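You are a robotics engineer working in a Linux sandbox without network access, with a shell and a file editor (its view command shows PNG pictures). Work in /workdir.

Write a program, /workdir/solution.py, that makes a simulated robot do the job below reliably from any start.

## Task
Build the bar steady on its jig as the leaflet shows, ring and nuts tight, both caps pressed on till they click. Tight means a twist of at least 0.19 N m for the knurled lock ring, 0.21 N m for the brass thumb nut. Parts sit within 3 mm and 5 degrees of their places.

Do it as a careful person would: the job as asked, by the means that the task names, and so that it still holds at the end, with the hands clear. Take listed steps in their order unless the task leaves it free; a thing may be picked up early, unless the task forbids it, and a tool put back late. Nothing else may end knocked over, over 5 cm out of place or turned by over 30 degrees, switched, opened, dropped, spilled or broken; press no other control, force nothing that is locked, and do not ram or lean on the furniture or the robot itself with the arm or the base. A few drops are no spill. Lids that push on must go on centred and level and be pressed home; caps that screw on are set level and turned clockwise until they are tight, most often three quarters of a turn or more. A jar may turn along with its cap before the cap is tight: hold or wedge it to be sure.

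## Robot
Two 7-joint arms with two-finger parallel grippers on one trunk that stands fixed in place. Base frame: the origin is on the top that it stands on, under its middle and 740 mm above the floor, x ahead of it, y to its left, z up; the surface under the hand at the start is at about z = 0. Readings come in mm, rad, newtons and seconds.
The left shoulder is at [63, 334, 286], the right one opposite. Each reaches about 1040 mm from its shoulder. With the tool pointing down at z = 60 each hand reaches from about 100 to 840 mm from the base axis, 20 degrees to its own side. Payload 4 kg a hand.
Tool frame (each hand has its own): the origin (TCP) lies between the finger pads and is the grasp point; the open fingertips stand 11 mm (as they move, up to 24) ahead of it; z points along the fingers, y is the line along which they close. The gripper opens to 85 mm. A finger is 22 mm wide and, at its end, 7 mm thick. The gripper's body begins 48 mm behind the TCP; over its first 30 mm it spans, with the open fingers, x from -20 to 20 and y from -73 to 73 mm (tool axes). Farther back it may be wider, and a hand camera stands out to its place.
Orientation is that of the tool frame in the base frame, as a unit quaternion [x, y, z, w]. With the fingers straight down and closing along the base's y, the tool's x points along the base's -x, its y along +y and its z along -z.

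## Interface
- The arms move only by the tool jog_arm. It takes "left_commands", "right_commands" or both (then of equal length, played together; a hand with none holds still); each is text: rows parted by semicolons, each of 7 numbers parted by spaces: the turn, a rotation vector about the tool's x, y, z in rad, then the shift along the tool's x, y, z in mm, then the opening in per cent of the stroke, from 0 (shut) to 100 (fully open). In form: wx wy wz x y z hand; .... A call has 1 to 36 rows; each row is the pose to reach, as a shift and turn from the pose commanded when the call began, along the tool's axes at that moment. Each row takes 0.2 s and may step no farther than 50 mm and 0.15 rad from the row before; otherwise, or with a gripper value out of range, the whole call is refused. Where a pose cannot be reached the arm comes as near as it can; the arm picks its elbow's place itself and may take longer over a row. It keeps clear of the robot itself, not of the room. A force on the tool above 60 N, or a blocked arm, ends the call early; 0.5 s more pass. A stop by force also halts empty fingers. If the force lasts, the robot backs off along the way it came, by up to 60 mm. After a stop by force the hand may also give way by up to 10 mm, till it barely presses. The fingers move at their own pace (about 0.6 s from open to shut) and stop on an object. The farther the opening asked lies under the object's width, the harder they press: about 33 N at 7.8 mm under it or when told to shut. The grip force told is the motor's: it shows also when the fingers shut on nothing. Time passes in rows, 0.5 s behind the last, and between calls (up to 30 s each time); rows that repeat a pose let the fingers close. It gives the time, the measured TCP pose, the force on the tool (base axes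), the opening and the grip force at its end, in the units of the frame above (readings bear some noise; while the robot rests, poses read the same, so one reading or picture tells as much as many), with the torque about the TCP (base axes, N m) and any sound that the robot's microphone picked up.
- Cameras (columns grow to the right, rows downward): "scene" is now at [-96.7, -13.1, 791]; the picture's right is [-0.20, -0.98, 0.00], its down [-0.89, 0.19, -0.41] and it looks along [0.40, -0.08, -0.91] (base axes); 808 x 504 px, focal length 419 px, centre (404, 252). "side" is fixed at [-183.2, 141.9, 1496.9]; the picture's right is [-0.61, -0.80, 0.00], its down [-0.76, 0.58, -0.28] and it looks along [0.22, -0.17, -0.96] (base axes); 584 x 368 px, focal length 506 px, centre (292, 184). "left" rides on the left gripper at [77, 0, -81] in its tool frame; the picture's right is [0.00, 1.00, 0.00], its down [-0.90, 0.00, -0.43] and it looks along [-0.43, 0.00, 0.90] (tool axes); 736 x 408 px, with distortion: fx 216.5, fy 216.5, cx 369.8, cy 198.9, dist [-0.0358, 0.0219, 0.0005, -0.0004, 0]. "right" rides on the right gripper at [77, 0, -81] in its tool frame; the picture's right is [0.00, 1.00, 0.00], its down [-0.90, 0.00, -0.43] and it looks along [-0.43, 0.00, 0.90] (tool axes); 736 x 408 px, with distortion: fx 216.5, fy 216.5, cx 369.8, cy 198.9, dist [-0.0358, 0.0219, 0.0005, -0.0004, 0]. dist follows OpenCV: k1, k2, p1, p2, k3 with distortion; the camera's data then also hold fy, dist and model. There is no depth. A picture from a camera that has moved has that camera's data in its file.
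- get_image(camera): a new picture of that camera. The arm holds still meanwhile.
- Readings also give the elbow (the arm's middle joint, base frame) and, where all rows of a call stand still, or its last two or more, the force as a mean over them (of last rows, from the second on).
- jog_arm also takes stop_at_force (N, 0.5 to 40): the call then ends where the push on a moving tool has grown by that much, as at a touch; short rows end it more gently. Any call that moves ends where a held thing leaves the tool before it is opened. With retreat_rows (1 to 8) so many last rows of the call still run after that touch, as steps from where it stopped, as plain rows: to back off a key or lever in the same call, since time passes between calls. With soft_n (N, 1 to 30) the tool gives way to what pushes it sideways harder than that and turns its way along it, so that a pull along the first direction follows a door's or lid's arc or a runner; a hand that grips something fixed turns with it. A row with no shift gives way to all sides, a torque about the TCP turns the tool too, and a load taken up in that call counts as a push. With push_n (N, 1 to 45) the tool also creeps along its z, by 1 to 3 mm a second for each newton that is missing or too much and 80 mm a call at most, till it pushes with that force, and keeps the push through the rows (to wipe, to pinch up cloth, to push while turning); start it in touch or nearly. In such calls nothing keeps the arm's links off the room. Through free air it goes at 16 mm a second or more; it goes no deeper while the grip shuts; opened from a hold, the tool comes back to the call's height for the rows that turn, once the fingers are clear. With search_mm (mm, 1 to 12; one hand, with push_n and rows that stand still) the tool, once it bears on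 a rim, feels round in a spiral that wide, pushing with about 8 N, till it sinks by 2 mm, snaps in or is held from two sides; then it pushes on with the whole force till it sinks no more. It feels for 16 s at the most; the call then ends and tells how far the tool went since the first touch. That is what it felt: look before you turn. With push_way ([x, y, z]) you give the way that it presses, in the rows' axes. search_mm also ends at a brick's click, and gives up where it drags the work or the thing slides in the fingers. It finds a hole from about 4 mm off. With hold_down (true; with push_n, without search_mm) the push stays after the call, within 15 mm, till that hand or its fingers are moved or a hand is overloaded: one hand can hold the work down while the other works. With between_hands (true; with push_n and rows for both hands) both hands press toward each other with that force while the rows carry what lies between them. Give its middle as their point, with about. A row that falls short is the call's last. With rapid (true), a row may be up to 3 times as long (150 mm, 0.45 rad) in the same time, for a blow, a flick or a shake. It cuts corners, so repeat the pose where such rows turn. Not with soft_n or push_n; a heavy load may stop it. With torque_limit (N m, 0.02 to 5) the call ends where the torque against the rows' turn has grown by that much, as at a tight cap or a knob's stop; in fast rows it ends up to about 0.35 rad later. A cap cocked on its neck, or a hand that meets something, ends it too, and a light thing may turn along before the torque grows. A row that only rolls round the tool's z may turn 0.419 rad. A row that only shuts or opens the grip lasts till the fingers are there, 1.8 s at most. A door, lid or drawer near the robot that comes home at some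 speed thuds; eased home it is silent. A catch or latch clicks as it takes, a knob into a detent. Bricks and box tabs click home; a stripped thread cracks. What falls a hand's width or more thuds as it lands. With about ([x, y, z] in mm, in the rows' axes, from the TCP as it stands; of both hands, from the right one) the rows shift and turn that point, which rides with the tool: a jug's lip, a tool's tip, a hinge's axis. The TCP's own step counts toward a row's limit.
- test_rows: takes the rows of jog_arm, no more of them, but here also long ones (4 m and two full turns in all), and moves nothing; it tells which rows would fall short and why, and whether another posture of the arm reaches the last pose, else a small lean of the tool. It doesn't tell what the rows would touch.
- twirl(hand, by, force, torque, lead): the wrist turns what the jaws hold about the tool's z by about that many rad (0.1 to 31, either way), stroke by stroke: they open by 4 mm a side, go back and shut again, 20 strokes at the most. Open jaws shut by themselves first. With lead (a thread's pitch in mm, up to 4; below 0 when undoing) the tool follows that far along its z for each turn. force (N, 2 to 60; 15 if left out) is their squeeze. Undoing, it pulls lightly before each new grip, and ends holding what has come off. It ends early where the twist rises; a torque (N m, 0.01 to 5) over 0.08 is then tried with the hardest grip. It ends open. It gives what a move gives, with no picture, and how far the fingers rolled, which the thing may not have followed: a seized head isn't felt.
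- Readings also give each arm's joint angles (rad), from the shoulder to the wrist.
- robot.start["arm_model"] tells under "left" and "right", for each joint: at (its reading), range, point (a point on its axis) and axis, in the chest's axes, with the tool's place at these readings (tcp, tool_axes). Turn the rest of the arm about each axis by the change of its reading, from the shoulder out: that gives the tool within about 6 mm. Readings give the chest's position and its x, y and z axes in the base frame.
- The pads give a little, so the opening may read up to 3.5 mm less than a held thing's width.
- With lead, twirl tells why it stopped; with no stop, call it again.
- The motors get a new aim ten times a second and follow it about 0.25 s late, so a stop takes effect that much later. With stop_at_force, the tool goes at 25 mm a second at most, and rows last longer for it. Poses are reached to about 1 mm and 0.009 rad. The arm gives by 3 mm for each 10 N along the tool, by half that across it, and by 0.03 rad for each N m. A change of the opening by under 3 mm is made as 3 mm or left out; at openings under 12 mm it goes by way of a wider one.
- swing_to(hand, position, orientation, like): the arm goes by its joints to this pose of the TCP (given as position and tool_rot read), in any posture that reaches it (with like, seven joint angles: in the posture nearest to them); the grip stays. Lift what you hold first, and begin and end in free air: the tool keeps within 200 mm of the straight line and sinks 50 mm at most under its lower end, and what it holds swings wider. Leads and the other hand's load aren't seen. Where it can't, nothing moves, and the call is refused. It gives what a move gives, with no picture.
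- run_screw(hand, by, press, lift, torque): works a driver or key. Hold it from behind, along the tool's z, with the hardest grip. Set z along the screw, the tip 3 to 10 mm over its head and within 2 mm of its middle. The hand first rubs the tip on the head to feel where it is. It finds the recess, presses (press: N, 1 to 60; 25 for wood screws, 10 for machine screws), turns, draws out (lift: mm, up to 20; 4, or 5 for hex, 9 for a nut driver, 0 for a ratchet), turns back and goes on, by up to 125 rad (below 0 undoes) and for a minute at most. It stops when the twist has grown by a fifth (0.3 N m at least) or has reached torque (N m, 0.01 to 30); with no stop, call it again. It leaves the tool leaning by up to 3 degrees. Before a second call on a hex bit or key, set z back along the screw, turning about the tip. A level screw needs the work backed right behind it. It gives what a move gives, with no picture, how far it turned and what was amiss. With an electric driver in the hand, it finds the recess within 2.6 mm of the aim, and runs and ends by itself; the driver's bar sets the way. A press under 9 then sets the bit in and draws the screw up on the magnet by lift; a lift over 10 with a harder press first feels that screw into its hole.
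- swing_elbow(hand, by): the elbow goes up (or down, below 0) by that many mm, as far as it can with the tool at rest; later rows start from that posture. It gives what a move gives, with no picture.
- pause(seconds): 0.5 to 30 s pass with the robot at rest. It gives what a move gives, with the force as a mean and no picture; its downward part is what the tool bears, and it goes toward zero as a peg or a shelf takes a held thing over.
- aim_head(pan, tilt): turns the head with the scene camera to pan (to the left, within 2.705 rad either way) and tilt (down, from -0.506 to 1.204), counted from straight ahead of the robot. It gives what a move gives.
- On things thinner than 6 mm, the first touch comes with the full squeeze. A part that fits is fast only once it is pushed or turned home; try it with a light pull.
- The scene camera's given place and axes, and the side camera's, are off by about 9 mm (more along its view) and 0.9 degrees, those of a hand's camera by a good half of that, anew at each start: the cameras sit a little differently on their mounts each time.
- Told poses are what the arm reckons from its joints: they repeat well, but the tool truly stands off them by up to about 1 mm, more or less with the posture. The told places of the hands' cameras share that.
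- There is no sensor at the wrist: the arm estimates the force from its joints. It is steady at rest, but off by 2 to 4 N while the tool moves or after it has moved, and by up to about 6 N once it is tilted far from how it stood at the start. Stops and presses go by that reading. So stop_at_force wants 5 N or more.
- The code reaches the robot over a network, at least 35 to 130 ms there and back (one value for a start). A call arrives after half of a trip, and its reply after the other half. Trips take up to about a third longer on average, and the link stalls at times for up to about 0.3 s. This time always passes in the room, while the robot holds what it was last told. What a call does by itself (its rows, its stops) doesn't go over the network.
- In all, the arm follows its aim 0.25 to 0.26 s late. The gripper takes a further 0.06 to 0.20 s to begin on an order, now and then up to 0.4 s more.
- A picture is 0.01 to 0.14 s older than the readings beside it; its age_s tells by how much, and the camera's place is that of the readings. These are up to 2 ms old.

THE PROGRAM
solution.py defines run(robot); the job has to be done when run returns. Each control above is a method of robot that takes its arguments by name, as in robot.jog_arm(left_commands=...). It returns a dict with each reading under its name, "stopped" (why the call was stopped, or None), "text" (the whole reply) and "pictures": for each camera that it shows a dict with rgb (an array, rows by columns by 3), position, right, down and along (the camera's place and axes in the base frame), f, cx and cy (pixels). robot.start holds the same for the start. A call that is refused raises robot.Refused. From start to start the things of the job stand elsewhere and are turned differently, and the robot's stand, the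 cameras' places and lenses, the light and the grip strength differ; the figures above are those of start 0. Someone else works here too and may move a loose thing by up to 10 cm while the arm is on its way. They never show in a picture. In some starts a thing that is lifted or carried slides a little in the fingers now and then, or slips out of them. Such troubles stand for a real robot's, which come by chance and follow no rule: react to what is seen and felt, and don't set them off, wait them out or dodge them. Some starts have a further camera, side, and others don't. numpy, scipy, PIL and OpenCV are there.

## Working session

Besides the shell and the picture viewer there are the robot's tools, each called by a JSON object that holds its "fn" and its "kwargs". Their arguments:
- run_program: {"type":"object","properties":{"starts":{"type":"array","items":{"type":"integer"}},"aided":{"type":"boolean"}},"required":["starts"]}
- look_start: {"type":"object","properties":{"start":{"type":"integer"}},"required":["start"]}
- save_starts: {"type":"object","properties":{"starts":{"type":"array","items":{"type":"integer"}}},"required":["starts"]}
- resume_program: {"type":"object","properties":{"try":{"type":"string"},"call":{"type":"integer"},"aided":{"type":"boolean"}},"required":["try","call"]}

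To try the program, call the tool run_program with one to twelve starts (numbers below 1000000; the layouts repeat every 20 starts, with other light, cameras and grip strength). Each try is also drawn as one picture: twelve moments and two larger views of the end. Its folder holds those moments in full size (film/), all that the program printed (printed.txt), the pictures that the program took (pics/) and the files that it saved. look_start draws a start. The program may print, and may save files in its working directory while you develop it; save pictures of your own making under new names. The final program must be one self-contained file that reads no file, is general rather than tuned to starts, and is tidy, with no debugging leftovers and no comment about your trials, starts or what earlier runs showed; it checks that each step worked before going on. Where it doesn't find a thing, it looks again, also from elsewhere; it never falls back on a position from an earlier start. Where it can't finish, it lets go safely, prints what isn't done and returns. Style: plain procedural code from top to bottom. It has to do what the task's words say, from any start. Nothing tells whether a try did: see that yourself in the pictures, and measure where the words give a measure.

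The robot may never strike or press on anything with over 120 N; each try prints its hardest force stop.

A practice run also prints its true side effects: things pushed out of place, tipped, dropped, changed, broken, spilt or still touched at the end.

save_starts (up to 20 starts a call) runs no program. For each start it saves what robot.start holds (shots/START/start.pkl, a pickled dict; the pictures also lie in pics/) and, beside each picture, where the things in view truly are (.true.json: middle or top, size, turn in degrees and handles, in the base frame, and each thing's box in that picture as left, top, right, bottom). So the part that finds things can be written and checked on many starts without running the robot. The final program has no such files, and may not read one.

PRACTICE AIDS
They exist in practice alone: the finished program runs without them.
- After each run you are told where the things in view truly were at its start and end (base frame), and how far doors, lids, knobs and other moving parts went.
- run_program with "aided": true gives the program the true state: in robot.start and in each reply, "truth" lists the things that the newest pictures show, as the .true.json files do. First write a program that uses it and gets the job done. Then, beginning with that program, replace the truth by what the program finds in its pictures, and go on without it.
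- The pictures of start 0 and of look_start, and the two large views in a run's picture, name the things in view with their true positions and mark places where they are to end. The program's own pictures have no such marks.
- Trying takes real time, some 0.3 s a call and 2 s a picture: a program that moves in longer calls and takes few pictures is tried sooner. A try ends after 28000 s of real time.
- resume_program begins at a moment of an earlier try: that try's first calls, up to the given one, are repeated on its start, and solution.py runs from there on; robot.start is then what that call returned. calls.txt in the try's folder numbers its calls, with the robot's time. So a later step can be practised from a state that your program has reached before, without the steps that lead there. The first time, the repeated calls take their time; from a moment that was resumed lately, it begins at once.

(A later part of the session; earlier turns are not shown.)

```bash
cd /workdir; wc -l src/*.py dev/*.py; ls runs | tail -30
```

```text
    89 src/p0_head.py
   273 src/p1_cam.py
   244 src/p2_arm.py
   164 src/p3_parts.py
   188 src/p5_look.py
   164 src/p6_fetch.py
   184 src/p7_fit.py
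    58 src/p8_run.py
   130 dev/base.py
    37 dev/c3.py
    93 dev/cal1.py
    20 dev/e10.py
    29 dev/e11.py
    13 dev/e12.py
    38 dev/e13.py
    35 dev/e14.py
    22 dev/e15.py
    32 dev/e2.py
    24 dev/e3.py
    21 dev/e4.py
    34 dev/e5.py
    26 dev/e6.py
    22 dev/e7.py
    32 dev/e8.py
    32 dev/e9.py
    34 dev/lib.py
    43 dev/m_data.py
    20 dev/m_full.py
    21 dev/mont.py
    42 dev/rec.py
    10 dev/short.py
    56 dev/t_det.py
    14 dev/t_hand.py
    21 dev/t_hand2.py
    26 dev/t_jig.py
    41 dev/t_plan.py
    10 dev/t_truth.py
    14 dev/t_twist.py
    51 dev/vis.py
  2407 total
003_start0
004_start0
005_start0
006_start0
007_start0
008_start0
009_start0
010_start0
011_start0
012_start0
013_start0
014_start0
015_start0
016_start0
017_start0
017_start15
017_start18
017_start5
018_start21
018_start22
018_start24
018_start26
018_start28
018_start31
018_start33
018_start38
019_start0
019_start1
019_start2
019_start3
```

```bash
cd /workdir; cat src/p0_head.py src/p1_cam.py src/p2_arm.py
```

```text
"""Builds the bar steady on its jig. Lengths are in mm, headings in degrees, joint angles in rad."""
from contextlib import suppress
from types import SimpleNamespace

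import cv2
import numpy as np
from scipy import ndimage
from scipy.optimize import least_squares
from scipy.spatial.transform import Rotation

HANDS = ("left", "right")
UP = np.array([0.0, 0.0, 1.0])
REST_HIGH = 15.0
BACK, PLAY = 90.0, 22.0
TILTS = (0, 15, 30, 45, -15, -30, -42)
STROKE, UPPER_ARM, FOREARM, WRIST = 85.3, 420.8, 314.4, 309.5
JOINT_MARGINS = np.array([[0.05, 0.05, 0.05, 0.3, 0.05, 0.05, 0.12], [0.05, 0.05, 0.05, 0.06, 0.05, 0.05, 0.12]])

# The jig in its own frame: the origin is under the post, x leads away from the red triangle.
PLATE_X, PLATE_Y, PLATE_TOP = (-116.5, 95.7), (-118.5, 118.5), 12.0
ARM_HEADINGS, HOUSING_TOP = (0, 120, 240), 62.0
STUD, PILLAR, NIPPLE = np.array([70.0, 0.0, 0.0]), np.array([70.0, 81.0, 0.0]), np.array([-50.0, 0.0, 0.0])
BENCH_X, BENCH_Y, BESIDE_HIGH = (-380.0, 420.0), (-620.0, 620.0), 300.0
LEAFLET_HALF, LEAFLET_HIGH, LEAFLET_DEEP, LEAFLET_LEAN = 210.0, 265.0, 193.0, np.radians(27.0)

job = SimpleNamespace()


class Trouble(Exception):
    """Something that did not work out, and how much of the patience with a step it uses up."""

    def __init__(self, message, weight=1):
        super().__init__(message)
        self.weight = weight


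# ---------------------------------------------------------------- frames

def about_z(degrees):
    """Rotation matrices about the vertical, for one angle or an array of them."""
    angle = np.radians(degrees)
    c, s, zero = np.cos(angle), np.sin(angle), np.zeros(np.shape(angle))
    return np.stack([c, -s, zero, s, c, zero, zero, zero, zero + 1], -1).reshape(np.shape(angle) + (3, 3))


def about(vector):
    return Rotation.from_rotvec(vector).as_matrix()


def pointing_down(heading, tilt=0.0):
    """Tool axes with the camera toward `heading` and the fingertips leaning toward it by `tilt`."""
    return about_z(heading) @ about(np.multiply.outer(np.radians(tilt), [0, -1, 0])) @ np.diag([1.0, -1.0, -1.0])


def heading_of(axes):
    return np.degrees(np.arctan2(axes[..., 0, 1], -axes[..., 1, 1]))


def wrapped(degrees, period=360.0):
    return (degrees + period / 2) % period - period / 2


def from_frame(pose, points):
    """Points given in the frame of a pose (x, y, z, heading), in the frame around it."""
    return np.asarray(points, float) @ about_z(pose[3]).T + pose[:3]


def into_frame(pose, points):
    return (np.asarray(points, float) - pose[:3]) @ about_z(pose[3])


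def on_pose(pose, inner):
    """The pose `inner`, given in the frame of `pose`, in the frame around it."""
    return np.array([*from_frame(pose, inner[:3]), pose[3] + inner[3]])


def grid(*ranges):
    return np.stack(np.meshgrid(*ranges, indexing="ij"), -1).reshape(-1, len(ranges)).astype(float)


def ring_points(radius, z, count=12, x=0.0, y=0.0):
    angle = np.linspace(0, 2 * np.pi, count, endpoint=False)
    return np.column_stack([x + radius * np.cos(angle), y + radius * np.sin(angle), np.full(count, float(z))])


def three_times(points):
    return np.vstack([np.atleast_2d(points) @ about_z(heading).T for heading in ARM_HEADINGS])


# ---------------------------------------------------------------- pictures

def view_of(picture, fix=None):
    """A picture with its camera; `fix` corrects the camera's turn, place and focal length."""
    axes = Rotation.from_matrix(np.column_stack([picture["right"], picture["down"], picture["along"]])).as_matrix()
    view = SimpleNamespace(rgb=np.asarray(picture["rgb"], np.float32), told_axes=axes, told_f=picture["f"],
                           told_place=np.array(picture["position"], float), layers={},
                           centre=np.array([picture["cx"], picture["cy"]]) - 0.5, dist=picture.get("dist"))
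    view.free = np.ones(view.rgb.shape[:2], bool)
    view.free[:2] = view.free[-2:] = view.free[:, :2] = view.free[:, -2:] = False
    return with_fix(view, np.zeros(7) if fix is None else fix)


def with_fix(view, fix):
    return SimpleNamespace(**{**vars(view), "axes": view.told_axes @ about(fix[:3]), "f": view.told_f * (1 + fix[6]),
                              "place": view.told_place + view.told_axes @ fix[3:6]})


def project(view, points):
    ray = (points - view.place) @ view.axes
    flat = ray[..., :2] / np.maximum(ray[..., 2:], 1e-3)
    if view.dist is not None:
        k1, k2, p1, p2, k3 = view.dist
        x, y = np.clip(flat[..., 0], -3, 3), np.clip(flat[..., 1], -3, 3)
        r2 = x * x + y * y
        gain = 1 + r2 * (k1 + r2 * (k2 + r2 * k3))
        flat = np.stack([x * gain + 2 * p1 * x * y + p2 * (r2 + 2 * x * x),
                         y * gain + p1 * (r2 + 2 * y * y) + 2 * p2 * x * y], -1)
    return flat * view.f + view.centre


def pixels_of(view, points):
    """Row and column indices of points; those outside the picture land on its masked border."""
    pixel = np.clip(project(view, points) + 0.5, 0, np.array(view.free.shape[::-1]) - 1).astype(int)
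    return pixel[..., 1], pixel[..., 0]


def outside_of(view, clouds):
    """The pixels that lie outside the outline of each cloud of points."""
    free = view.free.astype(np.uint8)
    for cloud in clouds:
        ahead = cloud[(cloud - view.place) @ view.axes[:, 2] > 5]
        if len(ahead) > 2:
            cv2.fillConvexPoly(free, cv2.convexHull(np.round(project(view, ahead)).astype(np.int32)), 0)
    return free.astype(bool)


def without(view, clouds):
    return SimpleNamespace(**{**vars(view), "free": outside_of(view, clouds)})


def as_clouds(balls):
    ways = grid([-1, 0, 1], [-1, 0, 1], [-1, 0, 1])
    return balls[:, None, :3] + balls[:, None, 3:] * ways / np.maximum(np.linalg.norm(ways, axis=1, keepdims=True), 1)


def ramp(value, low, high):
    return np.clip((value - low) / (high - low), 0, 1)


def add_plain_layers(view):
    """Layers that need no white balance: what is green, and dark dots on a light ground."""
    red, green, blue = np.moveaxis(view.rgb + 4, 2, 0)
    light = (red + green + blue) / 3
    view.layers["green"] = ramp(1 - (red + blue) / 2 / green, 0.05, 0.13)
    view.layers["not green"] = 1 - view.layers["green"]
    dots = ramp(1 - light / cv2.morphologyEx(light, cv2.MORPH_CLOSE, np.ones((21, 21))), 0.1, 0.5)
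    view.layers["dot"] = cv2.dilate(dots, np.ones((3, 3)))
    view.layers["blank"] = (1 - dots) * view.layers["not green"]


def add_colour_layers(view, bench):
    """Layers for the parts' colours, balanced on the colour that the bench has in this picture."""
    red, green, blue = np.moveaxis((view.rgb + 3) / (bench + 3) * np.float32([0.81, 1, 0.855]), 2, 0)
    layers = view.layers
    white, neutral = ramp(green, 1.6, 1.9), ramp(np.maximum(red, blue) / green, 1.3, 1.15) * ramp(blue / red, 0.7, 0.85)
    layers["bench"] = ramp(np.maximum(red, blue) / green, 0.98, 0.91)
    layers["dark"] = ramp(green, 0.85, 0.6)
    layers["red"] = ramp(red / green, 1.2, 1.45) * ramp(red, 0.35, 0.55)
    layers["blue"] = ramp(blue / green, 1.1, 1.35)
    layers["paint"] = np.maximum(layers["blue"], 0.9 * white)
    layers["yellow"] = ramp(blue / green, 0.6, 0.48) * (1 - layers["red"])
    layers["brass"] = np.maximum(ramp(blue / red, 0.9, 0.76) * (1 - layers["red"]) * ramp(green, 0.55, 0.8), white)
    layers["nipple"] = 0.6 + 0.4 * cv2.dilate(layers["brass"], np.ones((5, 5)))
    layers["black"] = neutral * layers["dark"] * np.maximum(1 - layers["bench"], layers["dot"])
    layers["steel"] = neutral * ramp(green, 0.4, 0.6) * (1 - layers["bench"])
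    layers["bench"] *= 1 - 0.5 * layers["black"]
    for name in ("bench", "red", "blue", "dot"):
        layers["not " + name] = 1 - layers[name]


def likeness(view, stencil, poses):
    """For each pose, how well the picture shows each (layer, points) of the stencil: the geometric mean."""
    score, live = np.ones(len(poses)), np.arange(len(poses))
    for layer, points in stencil:
        pixel = pixels_of(view, points @ np.swapaxes(about_z(poses[live, 3]), 1, 2) + poses[live, None, :3])
        seen = view.free[pixel]
        score[live] *= (view.layers[layer][pixel] * seen).sum(1) / np.maximum(seen.sum(1), 0.6 * len(points))
        live = np.flatnonzero(score > 0.02)
    return np.where(score > 0.02, score, 0) ** (1 / len(stencil))


def best_pose(view, stencil, poses, step, turn_step):
    """The best of some coarse poses, polished on finer grids, and its likeness."""
    scores = likeness(view, stencil, poses)
    for _ in range(2):
        step, turn_step = step / 2.5, turn_step / 2.5
        around = grid(np.arange(-2, 3) * step, np.arange(-2, 3) * step, [0], np.unique(np.arange(-2, 3) * turn_step))
        poses = (poses[np.argsort(-scores)[:4], None] + around).reshape(-1, 4)
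        scores = likeness(view, stencil, poses)
    return poses[scores.argmax()], scores.max()


# ---------------------------------------------------------------- fitting outlines to edges
# An outline has one row for each edge point: x, y, the outward normal, and the height at which
# the edge shows when it faces away from the camera and toward it (nan: it does not show).

def arc(radius, z_far, z_near, x=0.0, y=0.0, first=0.0, last=360.0):
    count = int(np.clip(radius * np.radians(last - first) / 2.5, 12 * (last - first) / 360, 48))
    angle = np.radians(first + (np.arange(count) + 0.5) * (last - first) / count)
    c, s = np.cos(angle), np.sin(angle)
    return np.column_stack([x + radius * c, y + radius * s, c, s, np.full(count, z_far), np.full(count, z_near)])


def side(start, end, z_far, z_near, count):
    """A straight edge, with the outside on its right."""
    start, way = np.array(start, float), np.subtract(end, start)
    normal = np.array([way[1], -way[0]]) / np.linalg.norm(way)
    along = (np.arange(count)[:, None] + 0.5) / count
    return np.column_stack([start + along * way, np.tile([*normal, z_far, z_near], (count, 1))])


def turned(outline, heading):
    flat = about_z(heading)[:2, :2].T
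    return np.column_stack([outline[:, :2] @ flat, outline[:, 2:4] @ flat, outline[:, 4:]])


def find_edges(view, outline, turn, shift, reach):
    """For the visible points of an outline: the point, the edge's normal and place in the picture, its strength."""
    eye = (view.place - shift) @ turn
    facing = ((eye[:2] - outline[:, :2]) * outline[:, 2:4]).sum(1) > 0
    points = np.column_stack([outline[:, :2], np.where(facing, outline[:, 5], outline[:, 4])])
    tangents = np.column_stack([-outline[:, 3], outline[:, 2], np.zeros(len(outline))])
    shown = np.isfinite(points[:, 2])
    shown[shown] = view.free[pixels_of(view, points[shown] @ turn.T + shift)]
    points, tangents = points[shown], tangents[shown]
    if not len(points):
        return points, points[:, :2], points[:, :2], points[:, 0]
    pixel = project(view, points @ turn.T + shift)
    along = project(view, (points + 0.1 * tangents) @ turn.T + shift) - pixel
    normals = along[:, ::-1] * [-1, 1] / np.linalg.norm(along, axis=1, keepdims=True)
    steps = np.arange(-reach - 1.5, reach + 1.6, 0.25)
    spots = (pixel[:, None] + steps[:, None] * normals[:, None]).astype(np.float32)
    profile = cv2.remap(view.rgb, spots[..., 0], spots[..., 1], cv2.INTER_CUBIC, borderMode=cv2.BORDER_REPLICATE)
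    slope = 4 * np.linalg.norm(ndimage.gaussian_filter1d(profile, 2.0, axis=1, order=1), axis=2)[:, 5:-5]
    steps = steps[6:-6]
    before, here, after = slope[:, :-2], slope[:, 1:-1], slope[:, 2:]
    peaks = np.sqrt(here) * ((here >= before) & (here > after)) * (1 - 0.5 * (steps / reach) ** 2)
    pick = np.arange(len(points)), peaks.argmax(1)
    offset = steps[pick[1]] + 0.125 * (before - after)[pick] / np.minimum((before - 2 * here + after)[pick], -1e-6)
    return points, normals, pixel + offset[:, None] * normals, here[pick] * (peaks[pick] > 0)


def fit_outline(outline, placings, guess, spread, reaches):
    """Adjusts values so that the outline lies on the edges. `placings(values)` lists (view, turn, shift).

    Returns the values and the share of the visible outline that an edge bears out.
    """
    guess, spread = np.array(guess, float), np.array(spread, float)
    values, share = guess.copy(), 0.0
    for reach in reaches:
        edges = [find_edges(view, outline, turn, shift, reach) for view, turn, shift in placings(values)]
        sure = ramp(np.concatenate([edge[3] for edge in edges]), 4, 14)
        if len(sure) < 8:
            return values, 0.0

        def misfit(trial):
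            return np.concatenate([((project(view, points @ turn.T + shift) - found) * normals).sum(1)
                                   for (view, turn, shift), (points, normals, found, _) in zip(placings(trial), edges)])

        miss = misfit(values)
        slopes = np.column_stack([(misfit(values + step) - miss) * 1e3 for step in np.diag(spread) * 1e-3])
        change = np.zeros(len(values))
        for _ in range(6):
            weight = sure / (1 + ((miss + slopes @ change) / (0.1 + 0.2 * reach)) ** 2)
            change = -np.linalg.solve(slopes.T @ (weight[:, None] * slopes) + np.eye(len(values)),
                                      slopes.T @ (weight * miss) + (values - guess) / spread)
        values = values + change * spread
        share = np.mean((np.abs(miss + slopes @ change) < 0.8) * (sure > 0))
    return values, share


def fit_pose(view, outline, pose, spread=(10, 10, 1e-3, 5), reaches=(5, 3, 2, 1.5)):
    return fit_outline(outline, lambda trial: [(view, about_z(trial[3]), trial[:3])], pose, spread, reaches)


def sharpest(view, outline, turn, shifts):
    """Of some places for an outline, the one where it lies on the strongest edges."""
    points, normals, _, _ = find_edges(view, outline, turn, shifts.mean(0), 1)
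    if not len(points):
        return shifts.mean(0)
    pixels = project(view, points @ turn.T + shifts[:, None])
    ahead, behind = (cv2.remap(view.rgb, *np.float32(np.moveaxis(pixels + way, 2, 0)), cv2.INTER_LINEAR)
                     for way in (0.8 * normals, -0.8 * normals))
    return shifts[np.sqrt(np.linalg.norm(ahead - behind, axis=2)).sum(1).argmax()]


# ---------------------------------------------------------------- the jig and the leaflet

SCREWS = grid([-105.8, 84.8], [-107.8, 107.8], [PLATE_TOP])
PINS = three_times([[48.0, 18.4, PLATE_TOP], [48.0, -18.4, PLATE_TOP]])
THICK_PINS = grid([25.0], [-43.3, 43.3], [PLATE_TOP])


def jig_outline():
    corners = [(PLATE_X[i], PLATE_Y[j]) for i, j in ((0, 0), (1, 0), (1, 1), (0, 1))]
    edges = [side(corners[k - 1], corners[k], PLATE_TOP, np.nan, 30) for k in range(4)]
    for places, radius, high in ((SCREWS, 5.7, 2.6), (PINS, 3.7, 5.8), (THICK_PINS, 4.7, 7.2),
                                 (three_times(PILLAR), 8.7, 9.6)):
        edges += [arc(radius, PLATE_TOP + high, PLATE_TOP, x, y) for x, y, _ in places]
    return np.vstack(edges)


def find_jig(view, near=None):
    """The jig's pose in a picture, looked for all over or near a pose, and how well it fits."""
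< truncated 46 characters > -25, 25, 55], [PLATE_TOP]), grid([-70, -30, 20, 50], [-107, 107], [PLATE_TOP])])
    outside = np.vstack([grid([-130, 109], [-90, -30, 30, 90], [5]), grid([-95, -40, 20, 75], [-132, 132], [5])])
    dots = np.vstack([SCREWS, PINS, THICK_PINS, three_times(PILLAR) + PLATE_TOP * UP]) + 3 * UP
    if near is None:
        poses = grid(np.arange(-100, 750, 12), np.arange(-700, 700, 12), [0], [0])
        poses = poses[likeness(view, [("not green", ring_points(80, PLATE_TOP))], poses) > 0.8]
        poses = (poses[:, None] + grid([0], [0], [0], np.arange(-84, 90, 6))).reshape(-1, 4)
    else:
        poses = near + grid(np.arange(-36, 37, 12), np.arange(-36, 37, 12), [0], [-4, 0, 4])
    if not len(poses):
        return None, 0.0
    poses = poses[np.argsort(-likeness(view, [("blank", inside), ("green", outside)], poses))[:60]]
    poses = (poses[:, None] + grid([-4, 0, 4], [-4, 0, 4], [0], [-2, 0, 2])).reshape(-1, 4)
    pose, score = best_pose(view, [("blank", inside), ("green", outside), ("dot", dots)], poses, 4, 2)
    return fit_pose(view, jig_outline(), pose, (10, 10, 8, 3))[0], score


def fit_camera(views, poses, known=None):
    """The fix of a camera that makes its views of the jig agree, the jig's pose unless known, and the fit's share."""
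    def placings(values):
        return [(with_fix(view, values[:7]), about_z(values[10]), values[7:10]) for view in views]

    def misfit(values):
        misses = [project(fixed, SCREWS @ turn.T + shift) - project(view, from_frame(pose, SCREWS))
                  for (fixed, turn, shift), view, pose in zip(placings(values), views, poses)]
        return np.concatenate([np.ravel(misses), (values - guess) / spread])

    guess = np.array([*np.zeros(7), *(np.mean(poses, 0) * [1, 1, 0, 1] if known is None else known)])
    spread = np.array([0.012, 0.012, 0.012, 6, 6, 6, 0.004, *([20, 20, 0.2, 3] if known is None else [0.1] * 4)])
    values = least_squares(misfit, guess, x_scale=spread).x
    values, share = fit_outline(jig_outline(), placings, values, spread, (3, 2, 1.5, 1.5))
    return values[:7], values[7:], share


def find_leaflet(view, jig):
    """The pose of the middle of the leaflet's foot in the jig's frame, and how well it fits."""
    def on_face(y, z):
        return np.column_stack([grid(y, z)[:, 1] * np.tan(LEAFLET_LEAN), grid(y, z)])

    paper = [on_face(np.linspace(-200, 200, 11), [8]), on_face([-203, 203], [8, 25, 45, 70])]
    bench = [grid([-8], np.linspace(-200, 200, 11), [0]), on_face([-217, 217], [4, 15, 30, 45])]
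    stencil = [("not green", points) for points in paper] + [("green", points) for points in bench]
    poses = grid(np.arange(100, 340, 8), np.arange(-300, 301, 10), [0], np.arange(-30, 31, 3))
    poses = np.column_stack([from_frame(jig, poses[:, :3]), poses[:, 3] + jig[3]])
    pose, score = best_pose(view, stencil, poses, 8, 3)
    return np.array([*into_frame(jig, pose[:3])[:2], 0.0, pose[3] - jig[3]]), score


# ---------------------------------------------------------------- what takes up room
# Bodies are sets of balls, one row each: x, y, z, radius.

def chain(start, end, radius, count):
    places = np.moveaxis(np.linspace(np.asarray(start, float), np.asarray(end, float), count), 0, -2)
    return np.concatenate([places, np.full(places.shape[:-1] + (1,), float(radius))], -1)


def balls_at(pose, balls):
    return np.column_stack([from_frame(pose, balls[:, :3]), balls[:, 3]])


MAST = np.vstack([[0, 0, 0, 54], chain((0, 0, 40), (0, 0, 90), 30, 3), chain((60, 0, 97), (-82, 0, 97), 28, 9),
                  chain((0, 0, 100), (-150, 0, 700), 28, 24), chain((-130, -60, 790), (-130, 60, 790), 95, 3)])


def fingertip(width):
    """How far the fingertips stand ahead of the tool's origin at an opening."""
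    return np.sqrt(57.15 ** 2 - (width / 2 - 5.5) ** 2) - 32.75


def hand_balls(width):
    tip, half = fingertip(width), width / 2
    finger = np.array([(5, half + 3, tip - 6, 7), (-5, half + 3, tip - 6, 7), (0, half + 5, tip - 26, 13),
                       (0, 0.6 * half + 22, tip - 52, 17), (0, 0.46 * half + 34, -62, 20), (60, 25, -160, 28)])
    body = [(0, 0, -70, 28), (0, 0, -105, 45), (83, 0, -93, 24), (52, 0, -95, 22), (-50, 0, -98, 24),
            (0, 0, -160, 48), (0, 0, -215, 46), (0, 0, -262, 46)]
    return np.vstack([finger, finger * [1, -1, 1, 1], body])


def forward(hand, joints):
    """For rows of joint angles: a point on each joint's axis, these axes, and the tool's place and axes."""
    arm = job.arms[hand]
    turn, shift, points, axes = np.eye(3), np.zeros((len(joints), 3)), [], []
    for k in range(7):
        points.append(turn @ arm.points[k] + shift)
        axes.append(turn @ arm.axes[k] + 0 * shift)
        turn = about(axes[k] * (joints[:, k:k + 1] - arm.at[k])) @ turn
        shift = points[k] - turn @ arm.points[k]
    return np.stack(points, 1), np.stack(axes, 1), turn @ arm.tcp + shift, turn @ arm.tool_axes


def inverse(hand, places, tool_axes):
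    """Elbow-up joint angles for rows of tool poses, and which of them are within reach."""
    arm = job.arms[hand]
    wrist = places - WRIST * tool_axes[:, :, 2] - [*arm.points[0, :2], arm.points[1, 2]]
    span = np.clip(np.linalg.norm(wrist, axis=1), 150, UPPER_ARM + FOREARM - 2)
    bearing = np.degrees(np.arctan2(wrist[:, 1], wrist[:, 0]))
    joints = np.zeros((len(places), 7))
    joints[:, 0] = arm.axes[0, 2] * np.radians(bearing)
    joints[:, 1] = (np.arctan2(np.hypot(wrist[:, 0], wrist[:, 1]), wrist[:, 2])
                    - np.arccos((UPPER_ARM ** 2 + span ** 2 - FOREARM ** 2) / (2 * UPPER_ARM * span)))
    joints[:, 3] = np.arccos((span ** 2 - UPPER_ARM ** 2 - FOREARM ** 2) / (2 * UPPER_ARM * FOREARM))
    joints[:, 5] = np.maximum(np.pi - joints[:, 1] - joints[:, 3], 0.6)
    joints[:, 6] = arm.axes[0, 2] * np.radians(wrapped(heading_of(tool_axes) - bearing))
    for _ in range(12):
        points, axes, place, turn = forward(hand, joints)
        miss = np.hstack([(places - place) / 300, Rotation.from_matrix(tool_axes @ np.swapaxes(turn, 1, 2)).as_rotvec()])
        slopes = np.concatenate([np.cross(axes, place[:, None] - points) / 300, axes], 2)
        slopes[:, 2] = 0
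        step = np.linalg.solve(slopes @ np.swapaxes(slopes, 1, 2) + 1e-3 * np.eye(7), slopes @ miss[:, :, None])[..., 0]
        joints = wrapped(joints + np.clip(step, -0.5, 0.5), 2 * np.pi)
    within = (joints > arm.range[:, 0] + JOINT_MARGINS[0]) & (joints < arm.range[:, 1] - JOINT_MARGINS[1])
    return joints, within.all(1) & (np.abs(miss).max(1) < 0.005)


def arm_balls(hand, joints, tool_balls):
    """For rows of joint angles: the balls of the base and the upper arm, of the forearm, and of the hand."""
    points, _, place, axes = forward(hand, joints)
    shoulder, elbow, wrist = points[:, 1], points[:, 3], points[:, 5]
    column = job.arms[hand].points[0] * [1, 1, 0] + 0 * shoulder
    upper = [chain(column, column + 240 * UP, 50, 7), chain(shoulder, elbow, 58, 9)]
    on_tool = tool_balls[:, :3] @ np.swapaxes(axes, 1, 2) + place[:, None]
    return (np.concatenate(upper, 1), chain(elbow, wrist, 56, 7),
            np.concatenate([on_tool, np.tile(tool_balls[:, 3:], (len(joints), 1, 1))], 2))


def arm_now(hand):
    return np.concatenate(arm_balls(hand, joints_now(hand)[None], hand_balls(width_now(hand))), 1)[0]


def room_gap(balls):
    """How far balls are from the jig's plate, the leaflet, the wall and what stands beside the bench."""
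    x, y, z = np.moveaxis(into_frame(job.jig, balls[..., :3]), -1, 0)
    over = [np.maximum(PLATE_X[0] - x, x - PLATE_X[1]), np.abs(y) - PLATE_Y[1], z - PLATE_TOP]
    plate = np.linalg.norm(np.maximum(over, 0), axis=0)
    beside = np.maximum(BENCH_Y[1] - np.abs(y), z - BESIDE_HIGH)
    wall = BENCH_X[1] - x
    x, y, z = np.moveaxis(into_frame(job.leaflet, np.stack([x, y, z], -1)), -1, 0)
    over = [z * np.sin(LEAFLET_LEAN) - x * np.cos(LEAFLET_LEAN), x - LEAFLET_DEEP, np.abs(y) - LEAFLET_HALF, z - LEAFLET_HIGH]
    leaflet = np.linalg.norm(np.maximum(over, 0), axis=0) - 8
    return np.min([plate, beside, wall - 10, leaflet], 0) - balls[..., 3]


def gap_between(balls, others):
    """For each row of balls, the least gap to a set of other balls, or to the same row of them."""
    apart = (balls[..., :3] ** 2).sum(-1)[..., None] + (others[..., :3] ** 2).sum(-1)[..., None, :]
    apart -= 2 * balls[..., :3] @ np.swapaxes(others[..., :3], -1, -2)
    return (np.sqrt(np.maximum(apart, 0)) - balls[..., 3:] - others[..., None, :, 3]).min((-1, -2))


def clearance(hand, joints, tool_balls, things):
    """For rows of joint angles, how far the arm and the balls on its tool stay from all else, the other arm being parked."""
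    upper, fore, tool = arm_balls(hand, joints, tool_balls)
    moving = np.concatenate([upper[:, 11:], fore, tool], 1)
    robot = np.vstack([MAST, job.idle[other(hand)]])
    bulky = tool[:, tool_balls[:, 2] < -40]
    return np.min([gap_between(moving, robot) - 6, gap_between(tool, upper[:, :12]), gap_between(tool, things),
                   room_gap(moving).min(1), (bulky[..., 2] - bulky[..., 3]).min(1)], 0)


# ---------------------------------------------------------------- moving

def other(hand):
    return HANDS[hand == "left"]


def joints_now(hand):
    return np.array(job.now[hand + "_joint angles"], float)


def place_now(hand):
    return np.array(job.now[hand + "_position"], float)


def axes_now(hand):
    return Rotation.from_quat(job.now[hand + "_tool_rot"]).as_matrix()


def width_now(hand):
    return float(np.clip(job.now[hand + "_width"], 0, STROKE))


def noted(reply):
    """Keeps a reply's readings and sounds."""
    job.now = reply
    job.sounds += str(reply.get("heard", ""))
    return reply


def rows_to(hand, place, axes, step, rest):
    """Rows that lead straight from the tool's present pose to another."""
    shift = axes_now(hand).T @ (place - place_now(hand))
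    turn = Rotation.from_matrix(axes_now(hand).T @ axes).as_rotvec()
    count = int(np.clip(np.ceil(max(np.linalg.norm(shift) / step, np.linalg.norm(turn) / 0.14)), 1, 36 - rest))
    shares = np.minimum(np.arange(1, count + rest + 1) / count, 1)
    return [[*(share * turn), *(share * shift)] for share in shares]


def as_commands(hand, rows):
    opening = 100 * job.opening[hand] / STROKE
    return {hand + "_commands": ";".join(" ".join(f"{value:.4f}" for value in (*row, opening)) for row in rows)}


def jog(hand, rows, **extras):
    return noted(job.robot.jog_arm(**as_commands(hand, rows), **extras))


def move(hand, place, axes, step=35, rest=0, **extras):
    return jog(hand, rows_to(hand, place, axes, step, rest), **extras)


def can_move(hand, place, axes):
    reply = job.robot.test_rows(**as_commands(hand, rows_to(hand, place, axes, 35, 0)))
    return "fall short" not in reply["text"]


def set_opening(hand, opening):
    job.opening[hand] = min(opening, STROKE)
    return jog(hand, [[0] * 6])


def round_base(hand, bearings, radius, height):
    return job.arms[hand].points[0] * [1, 1, 0] + radius * about_z(bearings)[:, :, 0] + height * UP


def by_ways(hand, ends):
    """Postures to pass through: first above and behind both ends, then near them and all round the arm's base."""
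    _, _, places, axes = forward(hand, ends)
    offsets = [lift * UP - back * axes[:, :, 2] for lift, back in ((60, 0), (130, 0), (60, 80), (220, 0))]
    above, ok = inverse(hand, np.vstack([places + offset for offset in offsets]), np.tile(axes, (len(offsets), 1, 1)))
    bearings, radii, heights = job.chance.uniform([-170, 170, 200], [170, 480, 480], (300, 3)).T
    around = inverse(hand, round_base(hand, bearings, radii[:, None], heights[:, None]), pointing_down(bearings))[0]
    around[:, 6] = job.chance.normal(ends[:, 6].mean(), np.linspace(0.3, 3, 300))
    near = np.tile(ends, (150, 1)) + job.chance.normal(0, [0.4, 0.25, 0, 0.35, 0.4, 0.4, 0.5], (300, 7))
    mixed = np.clip(np.stack([around, near], 1).reshape(-1, 7), *(job.arms[hand].range.T + JOINT_MARGINS * [[1], [-1]]))
    return np.vstack([above[ok], mixed])


def route(start, goal, postures, is_clear):
    """Postures that lead from start to goal: a tree grows from each toward the same postures until they meet."""
    trees = [[start]], [[goal]]
    for posture in [goal, *postures]:
        arrived = []
        for tree in trees:
            path = min(tree, key=lambda path: np.linalg.norm((path[-1] - posture) * [2, 2, 1, 2, 1, 1, 0.5]))
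            for share in (1, 0.5, 0.2):
                step = path[-1] + share * (posture - path[-1])
                if is_clear(path[-1], step):
                    tree.append(path + [step])
                    arrived += tree[-1:] * (share == 1)
                    break
        if len(arrived) == 2:
            way, short = arrived[0] + arrived[1][-2::-1], []
            while len(way) > 1:
                way = way[next(k for k in range(len(way) - 1, 0, -1) if k == 1 or is_clear(way[0], way[k])):]
                short.append(way[0])
            return short
    raise Trouble("there is no free way for the arm")


def swing(hand, place, axes):
    """Takes the tool to a pose through free air, by way of other postures where something is in between."""
    tool_balls, things = np.vstack([hand_balls(width_now(hand)), job.load[hand]]), things_balls()
    goal, refused = inverse(hand, place[None], axes[None])[0][0], []

    def is_clear(start, end):
        joints = np.linspace(start, end, int(np.abs(end - start).max() / 0.04) + 2)
        places = forward(hand, joints)[2]
        return (not any(np.abs(np.array([start, end]) - leg).max() < 0.1 for leg in refused)
                and np.linalg.norm(places - np.linspace(places[0], places[-1], len(places)), axis=1).max() < 170
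                and places[:, 2].min() > max(min(places[0, 2], places[-1, 2]) - 25, lowest)
                and clearance(hand, joints, tool_balls, things).min() > margin)

    while len(refused) < 4:
        ends = np.array([joints_now(hand), goal])
        margin = min(25, clearance(hand, ends, tool_balls, things).min() - 3)
        lowest = min(150, place_now(hand)[2], place[2]) - 15
        postures = by_ways(hand, ends)
        way = route(*ends, postures[clearance(hand, postures, tool_balls, things) > margin + 5], is_clear)
        _, _, places, turns = forward(hand, np.array(way))
        places[-1], turns[-1] = place, axes
        try:
            for joints, to_place, to_axes in zip(way, places, turns):
                reply = noted(job.robot.swing_to(hand=hand, position=to_place.tolist(), like=joints.tolist(),
                                                 orientation=Rotation.from_matrix(to_axes).as_quat().tolist()))
                if reply["stopped"]:
                    raise Trouble(f"the {hand} arm was stopped on its way: {reply['stopped']}")
            return
        except job.robot.Refused:
            refused.append([joints_now(hand), joints])
    raise Trouble(f"the {hand} arm does not take the way")
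```

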